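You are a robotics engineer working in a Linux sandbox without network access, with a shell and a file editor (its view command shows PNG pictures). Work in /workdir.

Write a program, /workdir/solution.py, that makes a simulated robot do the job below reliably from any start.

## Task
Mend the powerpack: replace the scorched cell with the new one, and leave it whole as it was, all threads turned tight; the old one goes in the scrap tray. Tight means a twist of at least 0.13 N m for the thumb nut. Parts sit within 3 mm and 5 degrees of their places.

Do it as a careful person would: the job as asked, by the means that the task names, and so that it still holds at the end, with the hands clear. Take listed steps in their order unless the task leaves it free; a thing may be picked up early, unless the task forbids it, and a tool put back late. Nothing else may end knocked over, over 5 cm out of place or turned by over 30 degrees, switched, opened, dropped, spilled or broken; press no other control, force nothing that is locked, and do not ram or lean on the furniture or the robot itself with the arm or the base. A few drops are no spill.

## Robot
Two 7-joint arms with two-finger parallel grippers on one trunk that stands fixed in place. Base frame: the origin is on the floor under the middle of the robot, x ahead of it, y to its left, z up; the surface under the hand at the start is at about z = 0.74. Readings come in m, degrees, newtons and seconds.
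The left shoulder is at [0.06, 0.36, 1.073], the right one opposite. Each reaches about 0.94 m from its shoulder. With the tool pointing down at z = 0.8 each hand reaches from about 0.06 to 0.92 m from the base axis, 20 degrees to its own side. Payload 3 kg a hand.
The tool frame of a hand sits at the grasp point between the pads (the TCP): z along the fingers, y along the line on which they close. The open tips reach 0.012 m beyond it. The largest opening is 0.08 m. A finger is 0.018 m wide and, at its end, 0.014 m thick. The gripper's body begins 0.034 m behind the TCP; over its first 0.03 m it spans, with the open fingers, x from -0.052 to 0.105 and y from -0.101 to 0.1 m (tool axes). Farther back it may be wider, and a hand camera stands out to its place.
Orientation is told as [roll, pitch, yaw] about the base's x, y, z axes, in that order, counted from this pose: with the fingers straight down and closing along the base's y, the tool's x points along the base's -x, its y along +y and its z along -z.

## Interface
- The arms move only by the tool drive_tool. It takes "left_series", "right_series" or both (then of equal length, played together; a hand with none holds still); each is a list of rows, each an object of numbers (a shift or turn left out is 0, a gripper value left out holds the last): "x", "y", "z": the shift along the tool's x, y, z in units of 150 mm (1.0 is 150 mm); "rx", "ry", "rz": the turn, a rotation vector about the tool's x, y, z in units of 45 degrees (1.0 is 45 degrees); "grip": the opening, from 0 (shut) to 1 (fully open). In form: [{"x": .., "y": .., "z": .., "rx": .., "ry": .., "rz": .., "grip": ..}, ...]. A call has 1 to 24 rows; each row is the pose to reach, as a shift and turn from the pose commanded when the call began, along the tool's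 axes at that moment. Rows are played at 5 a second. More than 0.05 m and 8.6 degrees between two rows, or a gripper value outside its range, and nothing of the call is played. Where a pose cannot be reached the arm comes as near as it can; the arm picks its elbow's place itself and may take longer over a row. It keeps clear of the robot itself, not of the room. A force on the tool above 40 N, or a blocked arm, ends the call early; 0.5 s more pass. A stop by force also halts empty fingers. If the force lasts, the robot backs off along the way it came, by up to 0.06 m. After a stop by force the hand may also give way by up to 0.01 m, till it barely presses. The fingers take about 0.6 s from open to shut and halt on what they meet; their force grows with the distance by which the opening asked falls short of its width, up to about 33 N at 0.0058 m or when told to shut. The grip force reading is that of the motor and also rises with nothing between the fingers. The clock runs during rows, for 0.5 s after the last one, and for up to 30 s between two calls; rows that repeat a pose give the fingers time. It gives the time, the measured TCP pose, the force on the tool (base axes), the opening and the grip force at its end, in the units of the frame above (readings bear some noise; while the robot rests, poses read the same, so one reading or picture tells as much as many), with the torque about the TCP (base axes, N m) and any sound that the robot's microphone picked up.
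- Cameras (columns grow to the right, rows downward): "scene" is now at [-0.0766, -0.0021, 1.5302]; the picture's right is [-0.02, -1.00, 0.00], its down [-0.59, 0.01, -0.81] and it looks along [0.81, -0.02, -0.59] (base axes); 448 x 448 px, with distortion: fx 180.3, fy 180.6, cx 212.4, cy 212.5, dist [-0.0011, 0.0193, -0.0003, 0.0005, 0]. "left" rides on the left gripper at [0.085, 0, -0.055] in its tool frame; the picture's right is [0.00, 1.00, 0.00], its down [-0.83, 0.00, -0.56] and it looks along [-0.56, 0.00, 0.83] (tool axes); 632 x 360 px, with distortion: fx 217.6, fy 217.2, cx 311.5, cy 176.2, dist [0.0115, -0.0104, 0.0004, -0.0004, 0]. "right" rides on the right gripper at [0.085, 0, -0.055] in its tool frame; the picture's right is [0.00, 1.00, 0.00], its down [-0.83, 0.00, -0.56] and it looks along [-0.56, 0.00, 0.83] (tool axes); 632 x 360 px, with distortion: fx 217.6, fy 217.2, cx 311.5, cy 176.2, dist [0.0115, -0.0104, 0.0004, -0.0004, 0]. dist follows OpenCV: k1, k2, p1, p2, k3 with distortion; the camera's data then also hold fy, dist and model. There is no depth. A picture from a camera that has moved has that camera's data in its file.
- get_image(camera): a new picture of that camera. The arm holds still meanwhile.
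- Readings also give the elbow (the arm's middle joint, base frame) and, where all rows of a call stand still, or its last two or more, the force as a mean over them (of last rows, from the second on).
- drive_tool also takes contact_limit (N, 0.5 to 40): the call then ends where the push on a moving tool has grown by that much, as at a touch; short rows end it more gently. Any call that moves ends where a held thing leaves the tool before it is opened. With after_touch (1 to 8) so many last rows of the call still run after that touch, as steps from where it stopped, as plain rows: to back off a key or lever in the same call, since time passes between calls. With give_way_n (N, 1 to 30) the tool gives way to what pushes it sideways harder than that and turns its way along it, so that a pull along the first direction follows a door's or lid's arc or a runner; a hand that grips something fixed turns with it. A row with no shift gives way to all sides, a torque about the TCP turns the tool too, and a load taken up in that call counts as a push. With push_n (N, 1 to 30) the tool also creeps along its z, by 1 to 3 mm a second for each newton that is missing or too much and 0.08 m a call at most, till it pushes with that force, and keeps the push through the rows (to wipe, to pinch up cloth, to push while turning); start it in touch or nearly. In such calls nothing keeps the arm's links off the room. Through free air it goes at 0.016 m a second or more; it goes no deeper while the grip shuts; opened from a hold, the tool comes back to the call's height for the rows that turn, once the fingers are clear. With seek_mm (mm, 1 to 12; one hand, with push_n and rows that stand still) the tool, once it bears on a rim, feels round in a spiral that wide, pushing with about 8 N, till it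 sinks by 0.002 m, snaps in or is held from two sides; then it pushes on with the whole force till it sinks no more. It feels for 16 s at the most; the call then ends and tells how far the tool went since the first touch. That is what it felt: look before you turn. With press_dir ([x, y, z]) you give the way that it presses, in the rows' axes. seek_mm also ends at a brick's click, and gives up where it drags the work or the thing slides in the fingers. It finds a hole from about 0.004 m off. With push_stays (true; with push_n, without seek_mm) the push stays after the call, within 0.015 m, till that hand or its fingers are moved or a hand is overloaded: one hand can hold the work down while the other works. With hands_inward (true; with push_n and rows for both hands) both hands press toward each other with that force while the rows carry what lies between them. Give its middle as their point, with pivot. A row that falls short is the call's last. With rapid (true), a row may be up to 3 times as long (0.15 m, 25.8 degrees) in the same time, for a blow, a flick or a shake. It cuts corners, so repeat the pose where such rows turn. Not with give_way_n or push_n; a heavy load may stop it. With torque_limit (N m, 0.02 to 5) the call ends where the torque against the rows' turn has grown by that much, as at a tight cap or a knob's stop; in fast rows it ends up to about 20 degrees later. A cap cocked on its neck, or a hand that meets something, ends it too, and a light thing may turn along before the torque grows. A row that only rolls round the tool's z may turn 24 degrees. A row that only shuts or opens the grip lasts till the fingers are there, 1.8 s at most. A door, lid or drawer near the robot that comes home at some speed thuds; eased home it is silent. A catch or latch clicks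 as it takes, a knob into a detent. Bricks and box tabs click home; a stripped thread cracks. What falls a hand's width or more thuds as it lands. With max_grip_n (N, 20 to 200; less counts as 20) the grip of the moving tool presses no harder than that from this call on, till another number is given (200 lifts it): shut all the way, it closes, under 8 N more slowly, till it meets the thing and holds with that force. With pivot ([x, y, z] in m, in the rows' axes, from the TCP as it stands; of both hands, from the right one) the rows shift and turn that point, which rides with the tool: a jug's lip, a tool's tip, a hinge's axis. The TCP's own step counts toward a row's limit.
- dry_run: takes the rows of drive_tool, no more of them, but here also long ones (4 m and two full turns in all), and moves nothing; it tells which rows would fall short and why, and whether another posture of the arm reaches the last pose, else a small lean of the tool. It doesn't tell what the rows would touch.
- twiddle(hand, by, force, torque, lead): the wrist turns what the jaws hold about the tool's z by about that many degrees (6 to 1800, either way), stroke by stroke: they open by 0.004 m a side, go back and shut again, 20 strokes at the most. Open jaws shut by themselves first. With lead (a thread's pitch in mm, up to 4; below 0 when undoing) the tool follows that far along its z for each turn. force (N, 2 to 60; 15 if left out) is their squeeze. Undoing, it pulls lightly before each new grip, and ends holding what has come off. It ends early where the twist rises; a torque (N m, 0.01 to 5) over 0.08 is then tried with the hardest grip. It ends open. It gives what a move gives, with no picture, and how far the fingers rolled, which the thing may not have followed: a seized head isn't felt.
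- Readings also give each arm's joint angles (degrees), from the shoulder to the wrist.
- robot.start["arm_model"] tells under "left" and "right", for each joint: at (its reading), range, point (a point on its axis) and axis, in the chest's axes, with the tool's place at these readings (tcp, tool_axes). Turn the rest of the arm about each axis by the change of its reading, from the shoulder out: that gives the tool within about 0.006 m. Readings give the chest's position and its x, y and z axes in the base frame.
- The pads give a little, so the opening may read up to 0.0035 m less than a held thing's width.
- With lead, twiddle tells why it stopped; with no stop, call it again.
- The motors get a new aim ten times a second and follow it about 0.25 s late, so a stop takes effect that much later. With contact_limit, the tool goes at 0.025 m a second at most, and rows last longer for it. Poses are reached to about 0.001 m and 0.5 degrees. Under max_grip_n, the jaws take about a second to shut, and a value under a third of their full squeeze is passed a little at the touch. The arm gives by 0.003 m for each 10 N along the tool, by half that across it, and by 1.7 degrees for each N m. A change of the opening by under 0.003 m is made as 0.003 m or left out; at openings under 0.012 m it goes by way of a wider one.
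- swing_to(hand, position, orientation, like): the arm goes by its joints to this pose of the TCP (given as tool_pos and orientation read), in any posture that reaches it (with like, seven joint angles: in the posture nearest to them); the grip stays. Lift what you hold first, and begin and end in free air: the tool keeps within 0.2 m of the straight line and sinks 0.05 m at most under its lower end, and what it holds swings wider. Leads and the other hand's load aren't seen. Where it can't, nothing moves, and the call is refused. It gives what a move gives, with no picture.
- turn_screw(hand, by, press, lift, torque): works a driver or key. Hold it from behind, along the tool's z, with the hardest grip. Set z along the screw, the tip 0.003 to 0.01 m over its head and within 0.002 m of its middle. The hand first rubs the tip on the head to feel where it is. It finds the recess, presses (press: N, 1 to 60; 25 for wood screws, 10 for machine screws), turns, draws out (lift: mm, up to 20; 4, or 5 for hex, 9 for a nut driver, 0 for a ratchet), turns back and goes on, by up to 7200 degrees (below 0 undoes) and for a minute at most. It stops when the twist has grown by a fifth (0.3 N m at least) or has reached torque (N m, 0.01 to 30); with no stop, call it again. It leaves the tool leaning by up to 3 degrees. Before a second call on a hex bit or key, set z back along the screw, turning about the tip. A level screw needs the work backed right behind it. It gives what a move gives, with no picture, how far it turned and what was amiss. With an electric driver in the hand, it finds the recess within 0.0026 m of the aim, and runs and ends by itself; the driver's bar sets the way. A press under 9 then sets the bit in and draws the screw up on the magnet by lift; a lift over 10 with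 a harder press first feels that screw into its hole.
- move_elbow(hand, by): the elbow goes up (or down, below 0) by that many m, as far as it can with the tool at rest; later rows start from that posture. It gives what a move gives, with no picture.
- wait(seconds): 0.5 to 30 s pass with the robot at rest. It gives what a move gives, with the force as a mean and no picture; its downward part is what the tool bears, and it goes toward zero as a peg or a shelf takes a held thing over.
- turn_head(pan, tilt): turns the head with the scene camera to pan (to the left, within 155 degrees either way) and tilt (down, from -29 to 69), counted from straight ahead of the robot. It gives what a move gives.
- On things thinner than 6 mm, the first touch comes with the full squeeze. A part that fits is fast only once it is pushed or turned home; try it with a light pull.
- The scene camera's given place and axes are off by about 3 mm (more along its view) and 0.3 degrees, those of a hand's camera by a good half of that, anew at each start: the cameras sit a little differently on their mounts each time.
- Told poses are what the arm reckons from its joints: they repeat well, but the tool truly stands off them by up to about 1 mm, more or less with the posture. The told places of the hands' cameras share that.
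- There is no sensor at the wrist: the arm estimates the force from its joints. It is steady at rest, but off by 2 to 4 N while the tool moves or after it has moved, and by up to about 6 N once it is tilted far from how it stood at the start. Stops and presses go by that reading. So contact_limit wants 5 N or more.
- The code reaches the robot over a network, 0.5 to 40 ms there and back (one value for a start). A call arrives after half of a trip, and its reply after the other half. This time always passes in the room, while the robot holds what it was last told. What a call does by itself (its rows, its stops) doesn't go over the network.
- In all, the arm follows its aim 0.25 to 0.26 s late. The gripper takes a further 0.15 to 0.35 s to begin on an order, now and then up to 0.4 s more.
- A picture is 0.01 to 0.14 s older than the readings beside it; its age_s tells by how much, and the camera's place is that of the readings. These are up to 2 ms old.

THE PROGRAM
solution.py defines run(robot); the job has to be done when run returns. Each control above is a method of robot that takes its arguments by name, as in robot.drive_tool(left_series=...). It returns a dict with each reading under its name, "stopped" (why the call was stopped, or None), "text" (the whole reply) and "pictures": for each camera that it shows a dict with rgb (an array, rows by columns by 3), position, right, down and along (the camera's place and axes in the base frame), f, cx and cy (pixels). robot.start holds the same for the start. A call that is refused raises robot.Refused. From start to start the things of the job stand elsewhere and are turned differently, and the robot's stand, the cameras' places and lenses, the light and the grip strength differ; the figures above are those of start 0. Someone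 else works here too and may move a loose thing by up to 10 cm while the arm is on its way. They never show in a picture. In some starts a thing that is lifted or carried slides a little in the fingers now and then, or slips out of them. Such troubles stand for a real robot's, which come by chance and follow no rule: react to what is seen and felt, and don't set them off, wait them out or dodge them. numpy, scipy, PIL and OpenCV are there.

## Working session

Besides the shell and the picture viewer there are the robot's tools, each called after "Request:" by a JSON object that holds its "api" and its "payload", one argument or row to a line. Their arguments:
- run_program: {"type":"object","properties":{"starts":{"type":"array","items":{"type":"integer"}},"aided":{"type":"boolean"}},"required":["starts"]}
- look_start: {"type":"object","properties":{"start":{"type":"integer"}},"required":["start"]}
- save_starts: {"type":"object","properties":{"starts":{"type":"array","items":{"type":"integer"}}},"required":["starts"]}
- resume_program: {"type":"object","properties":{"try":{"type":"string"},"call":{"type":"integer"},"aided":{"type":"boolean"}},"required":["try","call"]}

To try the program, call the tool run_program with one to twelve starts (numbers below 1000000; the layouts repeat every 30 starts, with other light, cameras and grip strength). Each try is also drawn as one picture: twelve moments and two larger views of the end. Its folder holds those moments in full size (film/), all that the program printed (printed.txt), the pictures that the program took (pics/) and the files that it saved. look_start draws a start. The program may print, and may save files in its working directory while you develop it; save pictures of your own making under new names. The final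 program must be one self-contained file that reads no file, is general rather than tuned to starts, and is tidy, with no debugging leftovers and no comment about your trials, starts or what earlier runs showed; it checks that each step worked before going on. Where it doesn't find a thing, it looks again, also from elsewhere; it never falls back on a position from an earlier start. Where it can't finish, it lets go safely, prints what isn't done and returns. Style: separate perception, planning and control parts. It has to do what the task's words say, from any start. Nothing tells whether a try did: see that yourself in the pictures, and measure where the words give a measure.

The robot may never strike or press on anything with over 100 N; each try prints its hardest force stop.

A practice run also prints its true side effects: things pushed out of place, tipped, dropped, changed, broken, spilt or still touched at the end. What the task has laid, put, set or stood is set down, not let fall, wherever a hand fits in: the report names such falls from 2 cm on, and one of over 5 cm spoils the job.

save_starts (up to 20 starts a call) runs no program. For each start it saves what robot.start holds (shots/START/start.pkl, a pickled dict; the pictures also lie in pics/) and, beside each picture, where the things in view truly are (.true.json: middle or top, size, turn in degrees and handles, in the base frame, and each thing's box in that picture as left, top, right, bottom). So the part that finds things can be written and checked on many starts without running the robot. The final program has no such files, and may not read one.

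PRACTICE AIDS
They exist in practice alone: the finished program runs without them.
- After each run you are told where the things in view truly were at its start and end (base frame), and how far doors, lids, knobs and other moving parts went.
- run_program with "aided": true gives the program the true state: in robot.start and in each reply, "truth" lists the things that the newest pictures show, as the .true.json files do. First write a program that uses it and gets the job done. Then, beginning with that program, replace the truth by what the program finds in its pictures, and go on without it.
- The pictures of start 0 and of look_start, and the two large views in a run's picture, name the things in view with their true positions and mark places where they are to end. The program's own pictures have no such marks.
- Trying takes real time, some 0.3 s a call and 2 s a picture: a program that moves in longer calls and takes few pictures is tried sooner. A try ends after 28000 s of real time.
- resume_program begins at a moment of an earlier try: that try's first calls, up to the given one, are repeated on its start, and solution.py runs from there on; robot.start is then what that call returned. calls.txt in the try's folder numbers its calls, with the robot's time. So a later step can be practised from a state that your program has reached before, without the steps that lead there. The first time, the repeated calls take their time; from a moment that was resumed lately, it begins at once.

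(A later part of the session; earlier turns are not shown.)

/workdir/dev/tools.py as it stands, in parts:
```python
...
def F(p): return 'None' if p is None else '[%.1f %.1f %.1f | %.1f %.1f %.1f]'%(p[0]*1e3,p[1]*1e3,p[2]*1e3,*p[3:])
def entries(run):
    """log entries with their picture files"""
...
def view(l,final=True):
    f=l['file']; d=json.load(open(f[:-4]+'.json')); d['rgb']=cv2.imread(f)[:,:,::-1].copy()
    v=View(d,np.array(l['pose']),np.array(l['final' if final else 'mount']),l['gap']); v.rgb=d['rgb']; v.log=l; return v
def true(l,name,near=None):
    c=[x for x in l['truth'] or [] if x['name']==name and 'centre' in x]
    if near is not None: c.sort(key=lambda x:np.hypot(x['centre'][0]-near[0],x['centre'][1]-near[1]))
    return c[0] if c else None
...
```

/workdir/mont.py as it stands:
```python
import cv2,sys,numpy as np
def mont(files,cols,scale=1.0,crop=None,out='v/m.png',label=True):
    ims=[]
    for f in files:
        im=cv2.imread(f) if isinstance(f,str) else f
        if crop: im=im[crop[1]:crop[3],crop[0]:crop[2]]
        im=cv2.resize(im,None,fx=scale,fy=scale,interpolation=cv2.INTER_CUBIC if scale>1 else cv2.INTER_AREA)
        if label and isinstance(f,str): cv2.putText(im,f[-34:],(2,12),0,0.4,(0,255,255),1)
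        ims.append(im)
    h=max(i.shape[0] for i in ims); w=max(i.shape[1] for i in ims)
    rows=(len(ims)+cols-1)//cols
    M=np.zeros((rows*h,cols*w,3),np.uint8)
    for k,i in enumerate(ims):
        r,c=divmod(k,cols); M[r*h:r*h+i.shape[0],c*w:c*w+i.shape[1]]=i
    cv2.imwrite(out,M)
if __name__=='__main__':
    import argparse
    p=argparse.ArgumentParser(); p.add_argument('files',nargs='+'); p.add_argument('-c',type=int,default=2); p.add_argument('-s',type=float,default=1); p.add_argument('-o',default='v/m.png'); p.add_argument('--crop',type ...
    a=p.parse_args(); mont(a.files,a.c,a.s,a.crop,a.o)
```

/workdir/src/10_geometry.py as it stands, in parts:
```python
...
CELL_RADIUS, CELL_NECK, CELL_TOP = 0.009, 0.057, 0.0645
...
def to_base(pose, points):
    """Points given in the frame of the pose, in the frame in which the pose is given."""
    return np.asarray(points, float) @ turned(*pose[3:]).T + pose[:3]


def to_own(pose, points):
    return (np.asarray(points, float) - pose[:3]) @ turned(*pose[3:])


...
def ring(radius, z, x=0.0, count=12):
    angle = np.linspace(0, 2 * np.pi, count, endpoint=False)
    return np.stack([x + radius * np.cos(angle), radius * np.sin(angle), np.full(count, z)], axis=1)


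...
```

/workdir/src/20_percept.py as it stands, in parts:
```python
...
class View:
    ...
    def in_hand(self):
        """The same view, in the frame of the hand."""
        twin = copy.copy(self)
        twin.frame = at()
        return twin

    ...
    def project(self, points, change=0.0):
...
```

View /workdir/v/a.png

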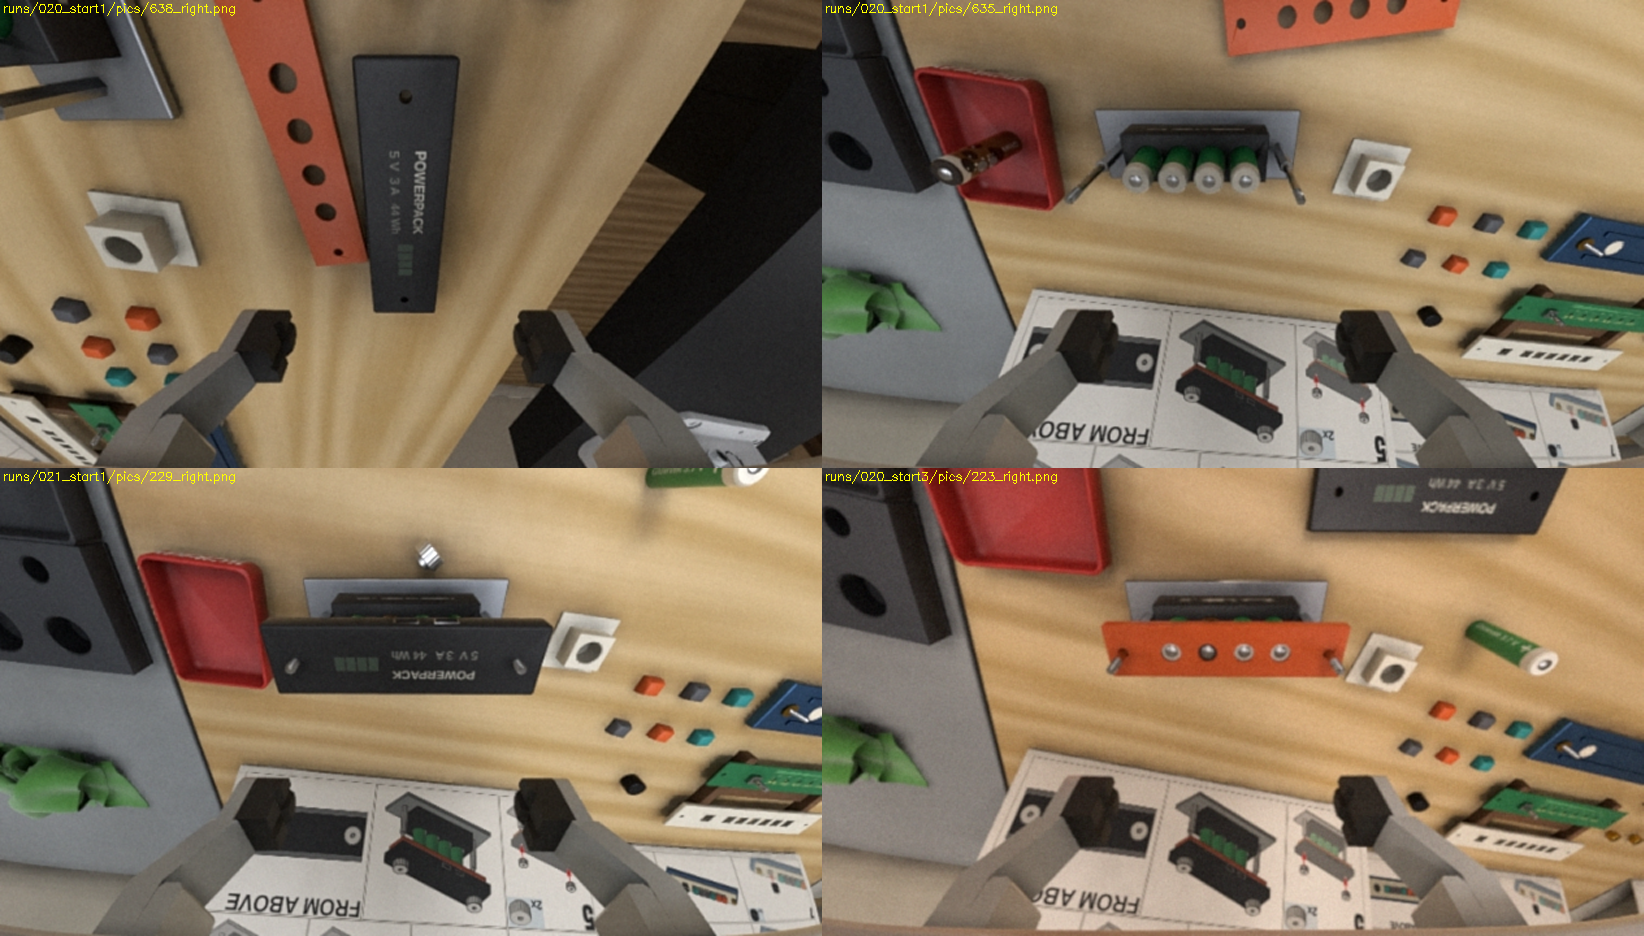

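```bash
cd /workdir && cut -c1-420 runs/022_start5/trace.txt | head -60; grep -n "193\|19[0-9]\b" runs/021_start1/calls.txt | head; grep -n "STOP\|thud" runs/021_start1/trace.txt | cut -c1-400
```

```text
  21.6   #14 pack [563.8 55.7 740.0 | 0.0 0.0 89.9] True {0: False, 1: False, 2: False, 3: False} {-1: -0.4, 1: -1.9} true [0.563, 0.055, 0.79] yaw -90.0 tilt 0
  35.0   mount [-0.3 0.0 -2.8 | -0.0 -0.1 -0.1] seat [0.0 0.0 66.0 | 0.0 -0.0 -0.0]
  42.9   #30 lower left 0.2 [563.7 -8.6 843.7 | -0.2 0.0 90.0]
 108.2   #31 twiddle -890.0 [0.5635, -0.0109, 0.8455] [0.2, 0.2, -100.1]
 108.2     {'by': -1080, 'force': 30, 'lead': -0.8} ['fingers rolled: -890.0', 'strokes: 6']
 108.2     tw [563.5 -10.9 845.5 | 0.2 0.2 259.9] 0.0321 ([0.563, 0.053, 0.79], -89.0, 0) ([0.563, -0.01, 0.838], 82.0, 0)
 180.2   #33 twiddle -900.0 [0.5641, -0.012, 0.8474] [-0.6, 0.3, -100.0]
 180.2     {'by': -1080, 'force': 30, 'lead': -0.8} ['fingers rolled: -900.0', 'strokes: 6']
 180.2     tw [564.1 -12.0 847.4 | -0.6 0.3 260.0] 0.0321 ([0.563, 0.051, 0.79], -89.0, 0) ([0.564, -0.012, 0.84], -97.0, 0)
 223.4   #35 STOP twiddle it has come off its thread and is still held [0.5636, -0.0123, 0.8535] [0.3, -0.4, -1.8]
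 223.4   #35 twiddle -540.0 [0.5636, -0.0123, 0.8535] [0.0, 0.2, -100.2]
 223.4     {'by': -1080, 'force': 30, 'lead': -0.8} ['fingers rolled: -540.0', 'strokes: 4', 'stopped: it has come off its thread and is still held']
 223.4     tw [563.6 -12.3 853.5 | 0.0 0.2 259.8] 0.0201 ([0.563, 0.051, 0.79], -90.0, 0) ([0.563, -0.012, 0.847], 83.0, 1)
 224.2   #37 take 0.0201 [-3.9 0.0 -18.5 | 0.0 0.2 0.0]
 225.6     lifted [564.2 -12.2 865.9 | -0.1 0.2 259.8] 0.0201 ([0.563, 0.051, 0.79], -90.0, 0) ([0.564, -0.012, 0.859], 83.0, 1)
 228.9   #41 lower left 1.3 [563.4 -12.2 847.8 | 0.1 0.2 259.8]
 228.9     seated [563.4 -12.2 847.8 | 0.1 0.2 259.8] 0.0201 ([0.563, 0.051, 0.79], -90.0, 0) ([0.563, -0.012, 0.841], 83.0, 0)
 298.6   #46 twiddle 1090.0 [0.5606, -0.0137, 0.8467] [0.0, 0.0, -100.4]
 298.6     {'by': 1440, 'force': 30, 'lead': 0.8, 'torque': 0.12} ['fingers rolled: 1090.0', 'strokes: 7']
 298.6     tw [560.6 -13.7 846.7 | 0.0 0.0 259.6] 0.0319 ([0.561, 0.05, 0.79], -90.0, 0) ([0.56, -0.013, 0.839], 71.0, 0)
 358.3   #48 twiddle 900.0 [0.5585, -0.016, 0.8457] [0.0, 0.4, -101.1]
 358.3     {'by': 1440, 'force': 30, 'lead': 0.8, 'torque': 0.12} ['fingers rolled: 900.0', 'strokes: 6']
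 358.3     tw [558.5 -16.0 845.7 | 0.0 0.4 258.9] 0.0318 ([0.56, 0.047, 0.79], -91.0, 0) ([0.558, -0.016, 0.837], -111.0, 0)
 391.8   #50 STOP twiddle the twist at the wrist rose to the torque asked for [0.5585, -0.0163, 0.845] [-0.1, 0.7, -1.6]
 391.8   #50 twiddle 184.0 [0.5585, -0.0163, 0.845] [0.0, -0.2, 40.6]
 391.8     {'by': 1440, 'force': 30, 'lead': 0.8, 'torque': 0.12} ['fingers rolled: 184.0', 'strokes: 4', 'stopped: the twist at the wrist rose to the torque asked for']
 391.8     tw [558.5 -16.3 845.0 | 0.0 -0.2 40.6] 0.0318 ([0.561, 0.047, 0.79], -92.0, 0) ([0.558, -0.016, 0.836], 28.0, 0)
 404.6   #52 STOP twiddle the twist at the wrist rose to the torque asked for [0.5585, -0.0165, 0.845] [0.2, 0.4, -2.0]
 404.6   #52 twiddle 2.0 [0.5585, -0.0165, 0.845] [0.0, -0.1, 16.8]
 404.6     {'by': 20, 'force': 30, 'lead': 0.8, 'torque': 0.16} ['fingers rolled: 2.0', 'strokes: 2', 'stopped: the twist at the wrist rose to the torque asked for']
 404.6     tw [558.5 -16.5 845.0 | 0.0 -0.1 16.8] 0.0317 ([0.561, 0.047, 0.79], -93.0, 0) ([0.558, -0.016, 0.836], 3.0, 0)
 416.7   #54 STOP twiddle the twist at the wrist rose to the torque asked for [0.5584, -0.0166, 0.8449] [1.2, 0.6, -2.0]
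 416.7   #54 twiddle 1.0 [0.5584, -0.0166, 0.8449] [0.0, -0.1, 1.1]
 416.7     {'by': 20, 'force': 30, 'lead': 0.8, 'torque': 0.19} ['fingers rolled: 1.0', 'strokes: 2', 'stopped: the twist at the wrist rose to the torque asked for']
 416.7     tw [558.4 -16.6 844.9 | 0.0 -0.1 1.1] 0.0317 ([0.561, 0.047, 0.79], -93.0, 0) ([0.558, -0.016, 0.836], -13.0, 0)
 428.3   #56 STOP twiddle the twist at the wrist rose to the torque asked for [0.5582, -0.0166, 0.8448] [0.3, 0.6, -1.3]
 428.3   #56 twiddle 1.0 [0.5582, -0.0166, 0.8448] [0.0, -0.1, -5.2]
 428.3     {'by': 20, 'force': 30, 'lead': 0.8, 'torque': 0.19} ['fingers rolled: 1.0', 'strokes: 2', 'stopped: the twist at the wrist rose to the torque asked for']
 428.3     tw [558.2 -16.6 844.8 | 0.0 -0.1 -5.2] 0.0317 ([0.561, 0.047, 0.79], -93.0, 0) ([0.558, -0.016, 0.836], -20.0, 0)
 440.0   #58 STOP twiddle the twist at the wrist rose to the torque asked for [0.5578, -0.0164, 0.8449] [1.6, 1.0, -1.2]
 440.0   #58 twiddle 2.0 [0.5578, -0.0164, 0.8449] [0.0, -0.1, -12.9]
 440.0     {'by': 20, 'force': 30, 'lead': 0.8, 'torque': 0.21} ['fingers rolled: 2.0', 'strokes: 2', 'stopped: the twist at the wrist rose to the torque asked for']
 440.0     tw [557.8 -16.4 844.9 | 0.0 -0.1 -12.9] 0.0317 ([0.561, 0.047, 0.79], -93.0, 0) ([0.558, -0.016, 0.836], -28.0, 0)
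 452.8   #60 STOP twiddle the twist at the wrist rose to the torque asked for [0.5573, -0.0169, 0.8446] [1.1, -0.1, -1.1]
 452.8   #60 twiddle 2.0 [0.5573, -0.0169, 0.8446] [-0.1, -0.1, -35.7]
 452.8     {'by': 20, 'force': 30, 'lead': 0.8, 'torque': 0.23} ['fingers rolled: 2.0', 'strokes: 2', 'stopped: the twist at the wrist rose to the torque asked for']
 452.8     tw [557.3 -16.9 844.6 | -0.1 -0.1 -35.7] 0.0318 ([0.569, 0.045, 0.79], -101.0, 0) ([0.557, -0.016, 0.836], -50.0, 0)
 458.6   #62 twiddle 20.0 [0.5568, -0.0161, 0.8446] [-0.1, -0.2, -55.6]
 458.6     {'by': 20, 'force': 30, 'lead': 0.8, 'torque': 0.25} ['fingers rolled: 20.0', 'strokes: 1']
 458.6     tw [556.8 -16.1 844.6 | -0.1 -0.2 -55.6] 0.0318 ([0.581, 0.043, 0.79], -113.0, 0) ([0.556, -0.015, 0.836], -68.0, 0)
 458.6 #63 let_go
 465.2 end
129:129 190.5 s drive_tool
130:130 191.5 s drive_tool
131:131 191.5 s get_image
132:132 194.5 s drive_tool
133:133 194.5 s get_image
134:134 197.3 s drive_tool
135:135 198.2 s drive_tool
190:190 288.3 s drive_tool
191:191 290.9 s drive_tool
192:192 291.8 s drive_tool
30: 161.5   #108 STOP drive_tool stopped in row 6 (right hand): the force on the tool changed by as much as was asked; the commanded pose now lies on the row's line, as far along as t [0.4242, -0.0435, 0.7546] [-0.6, -0.2, 0.9]
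57: 285.3   #187 STOP drive_tool stopped in row 10 (right hand): the held thing left the tool; the commanded pose is now the measured one [0.4664, -0.0174, 0.879] [-1.1, -0.2, -0.8]
58: 285.3   #187 ['heard: thud']
```

```bash
cd /workdir/dev && cat > u6.py <<'EOF'
from tools import *
ims=[]
for run in ('020_start1','020_start3','021_start1','021_start3'):
    for l in entries(run):
        if l['by'][0]=='check_hold' and l['held']=='thumb nut':
            v=view(l).in_hand(); s=7
            im=cv2.resize(v.rgb[:,:,::-1],None,fx=s,fy=s,interpolation=cv2.INTER_CUBIC); raw=im.copy()
            h=np.array(l['hold'])
            for r,z in ((0.01025,0.013),(0.0024,0.013),(0.01025,0.004)):
                for p in v.project(to_base(h,ring(r,z,count=36))):
                    cv2.circle(im,tuple(np.int32((p+0.5)*s)),1,(0,0,255),-1)
            c=v.project(to_base(h,[0,0,0.009])); x,y=np.int32(c*s)
            ims+= [raw[y-200:y+200,x-200:x+200],im[y-200:y+200,x-200:x+200]]
mont(ims,4,out='/workdir/v/a.png')
EOF
python3 u6.py
```

```text
(no output)
```

View /workdir/v/a.png

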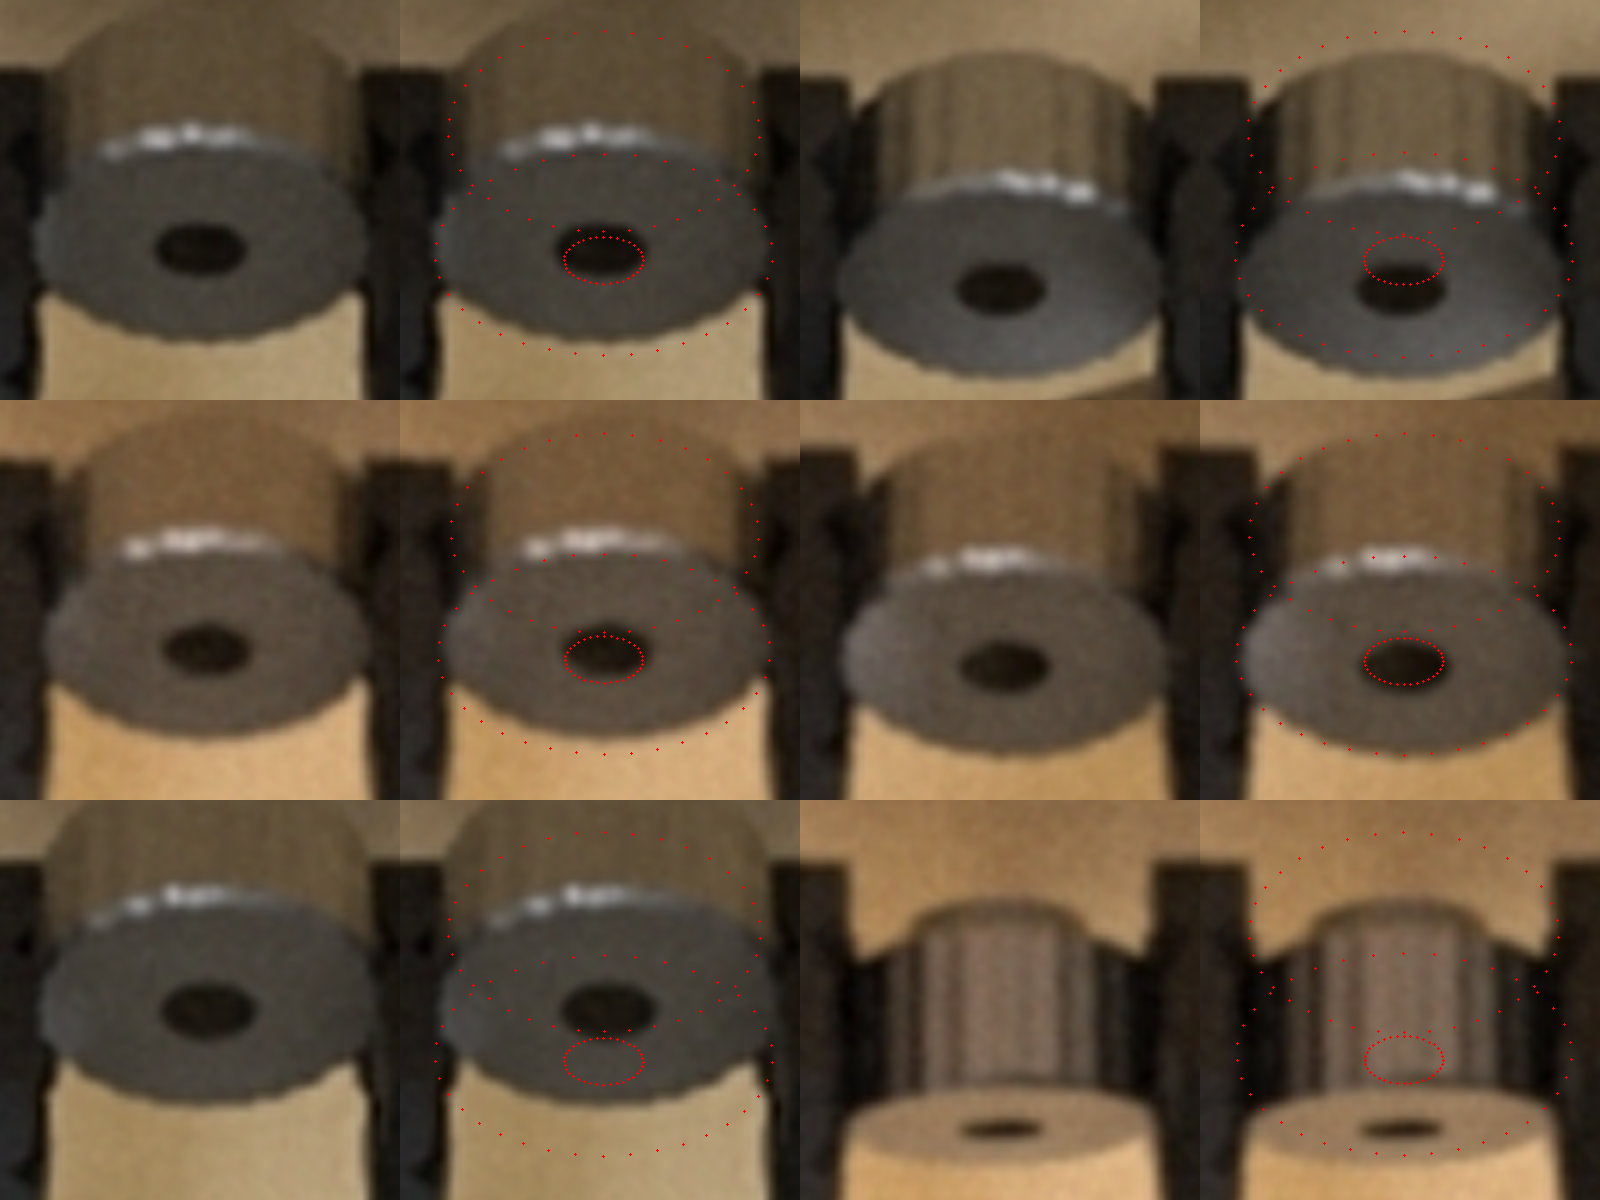

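```bash
cd /workdir/dev && cat > u7.py <<'EOF'
from tools import *
ims=[]
for run in ('020_start1',):
    for l in entries(run):
        if l['by'][0]=='check_hold' and l['held'] in('new cell','scorched cell'):
            v=view(l).in_hand(); s=6
            im=cv2.resize(v.rgb[:,:,::-1],None,fx=s,fy=s,interpolation=cv2.INTER_CUBIC); raw=im.copy()
            h=np.array(l['hold']); t=true(l,l['held']); print(F(h),to_own(np.array(l['pose']),t['centre'])*1e3,t['tilt'])
            for r,z in ((0.009,0.0),(0.009,CELL_NECK),(0.009,CELL_TOP),(0.003,0.066)):
                for p in v.project(to_base(h,ring(r,z,count=36))):
                    cv2.circle(im,tuple(np.int32((p+0.5)*s)),1,(0,0,255),-1)
            c=v.project(to_base(h,[0,0,0.04])); x,y=np.int32(c*s)
            ims+= [raw[y-380:y+420,x-200:x+200],im[y-380:y+420,x-200:x+200]]
mont(ims,4,out='/workdir/v/a.png')
EOF
python3 u7.py
```

```text
[-0.4 0.0 -63.0 | 0.0 -0.0 0.0] [ -0.03  -0.56 -30.  ] 0
[0.8 0.0 -63.2 | 0.0 0.1 0.0] [  0.23   0.6  -29.9 ] 1
```

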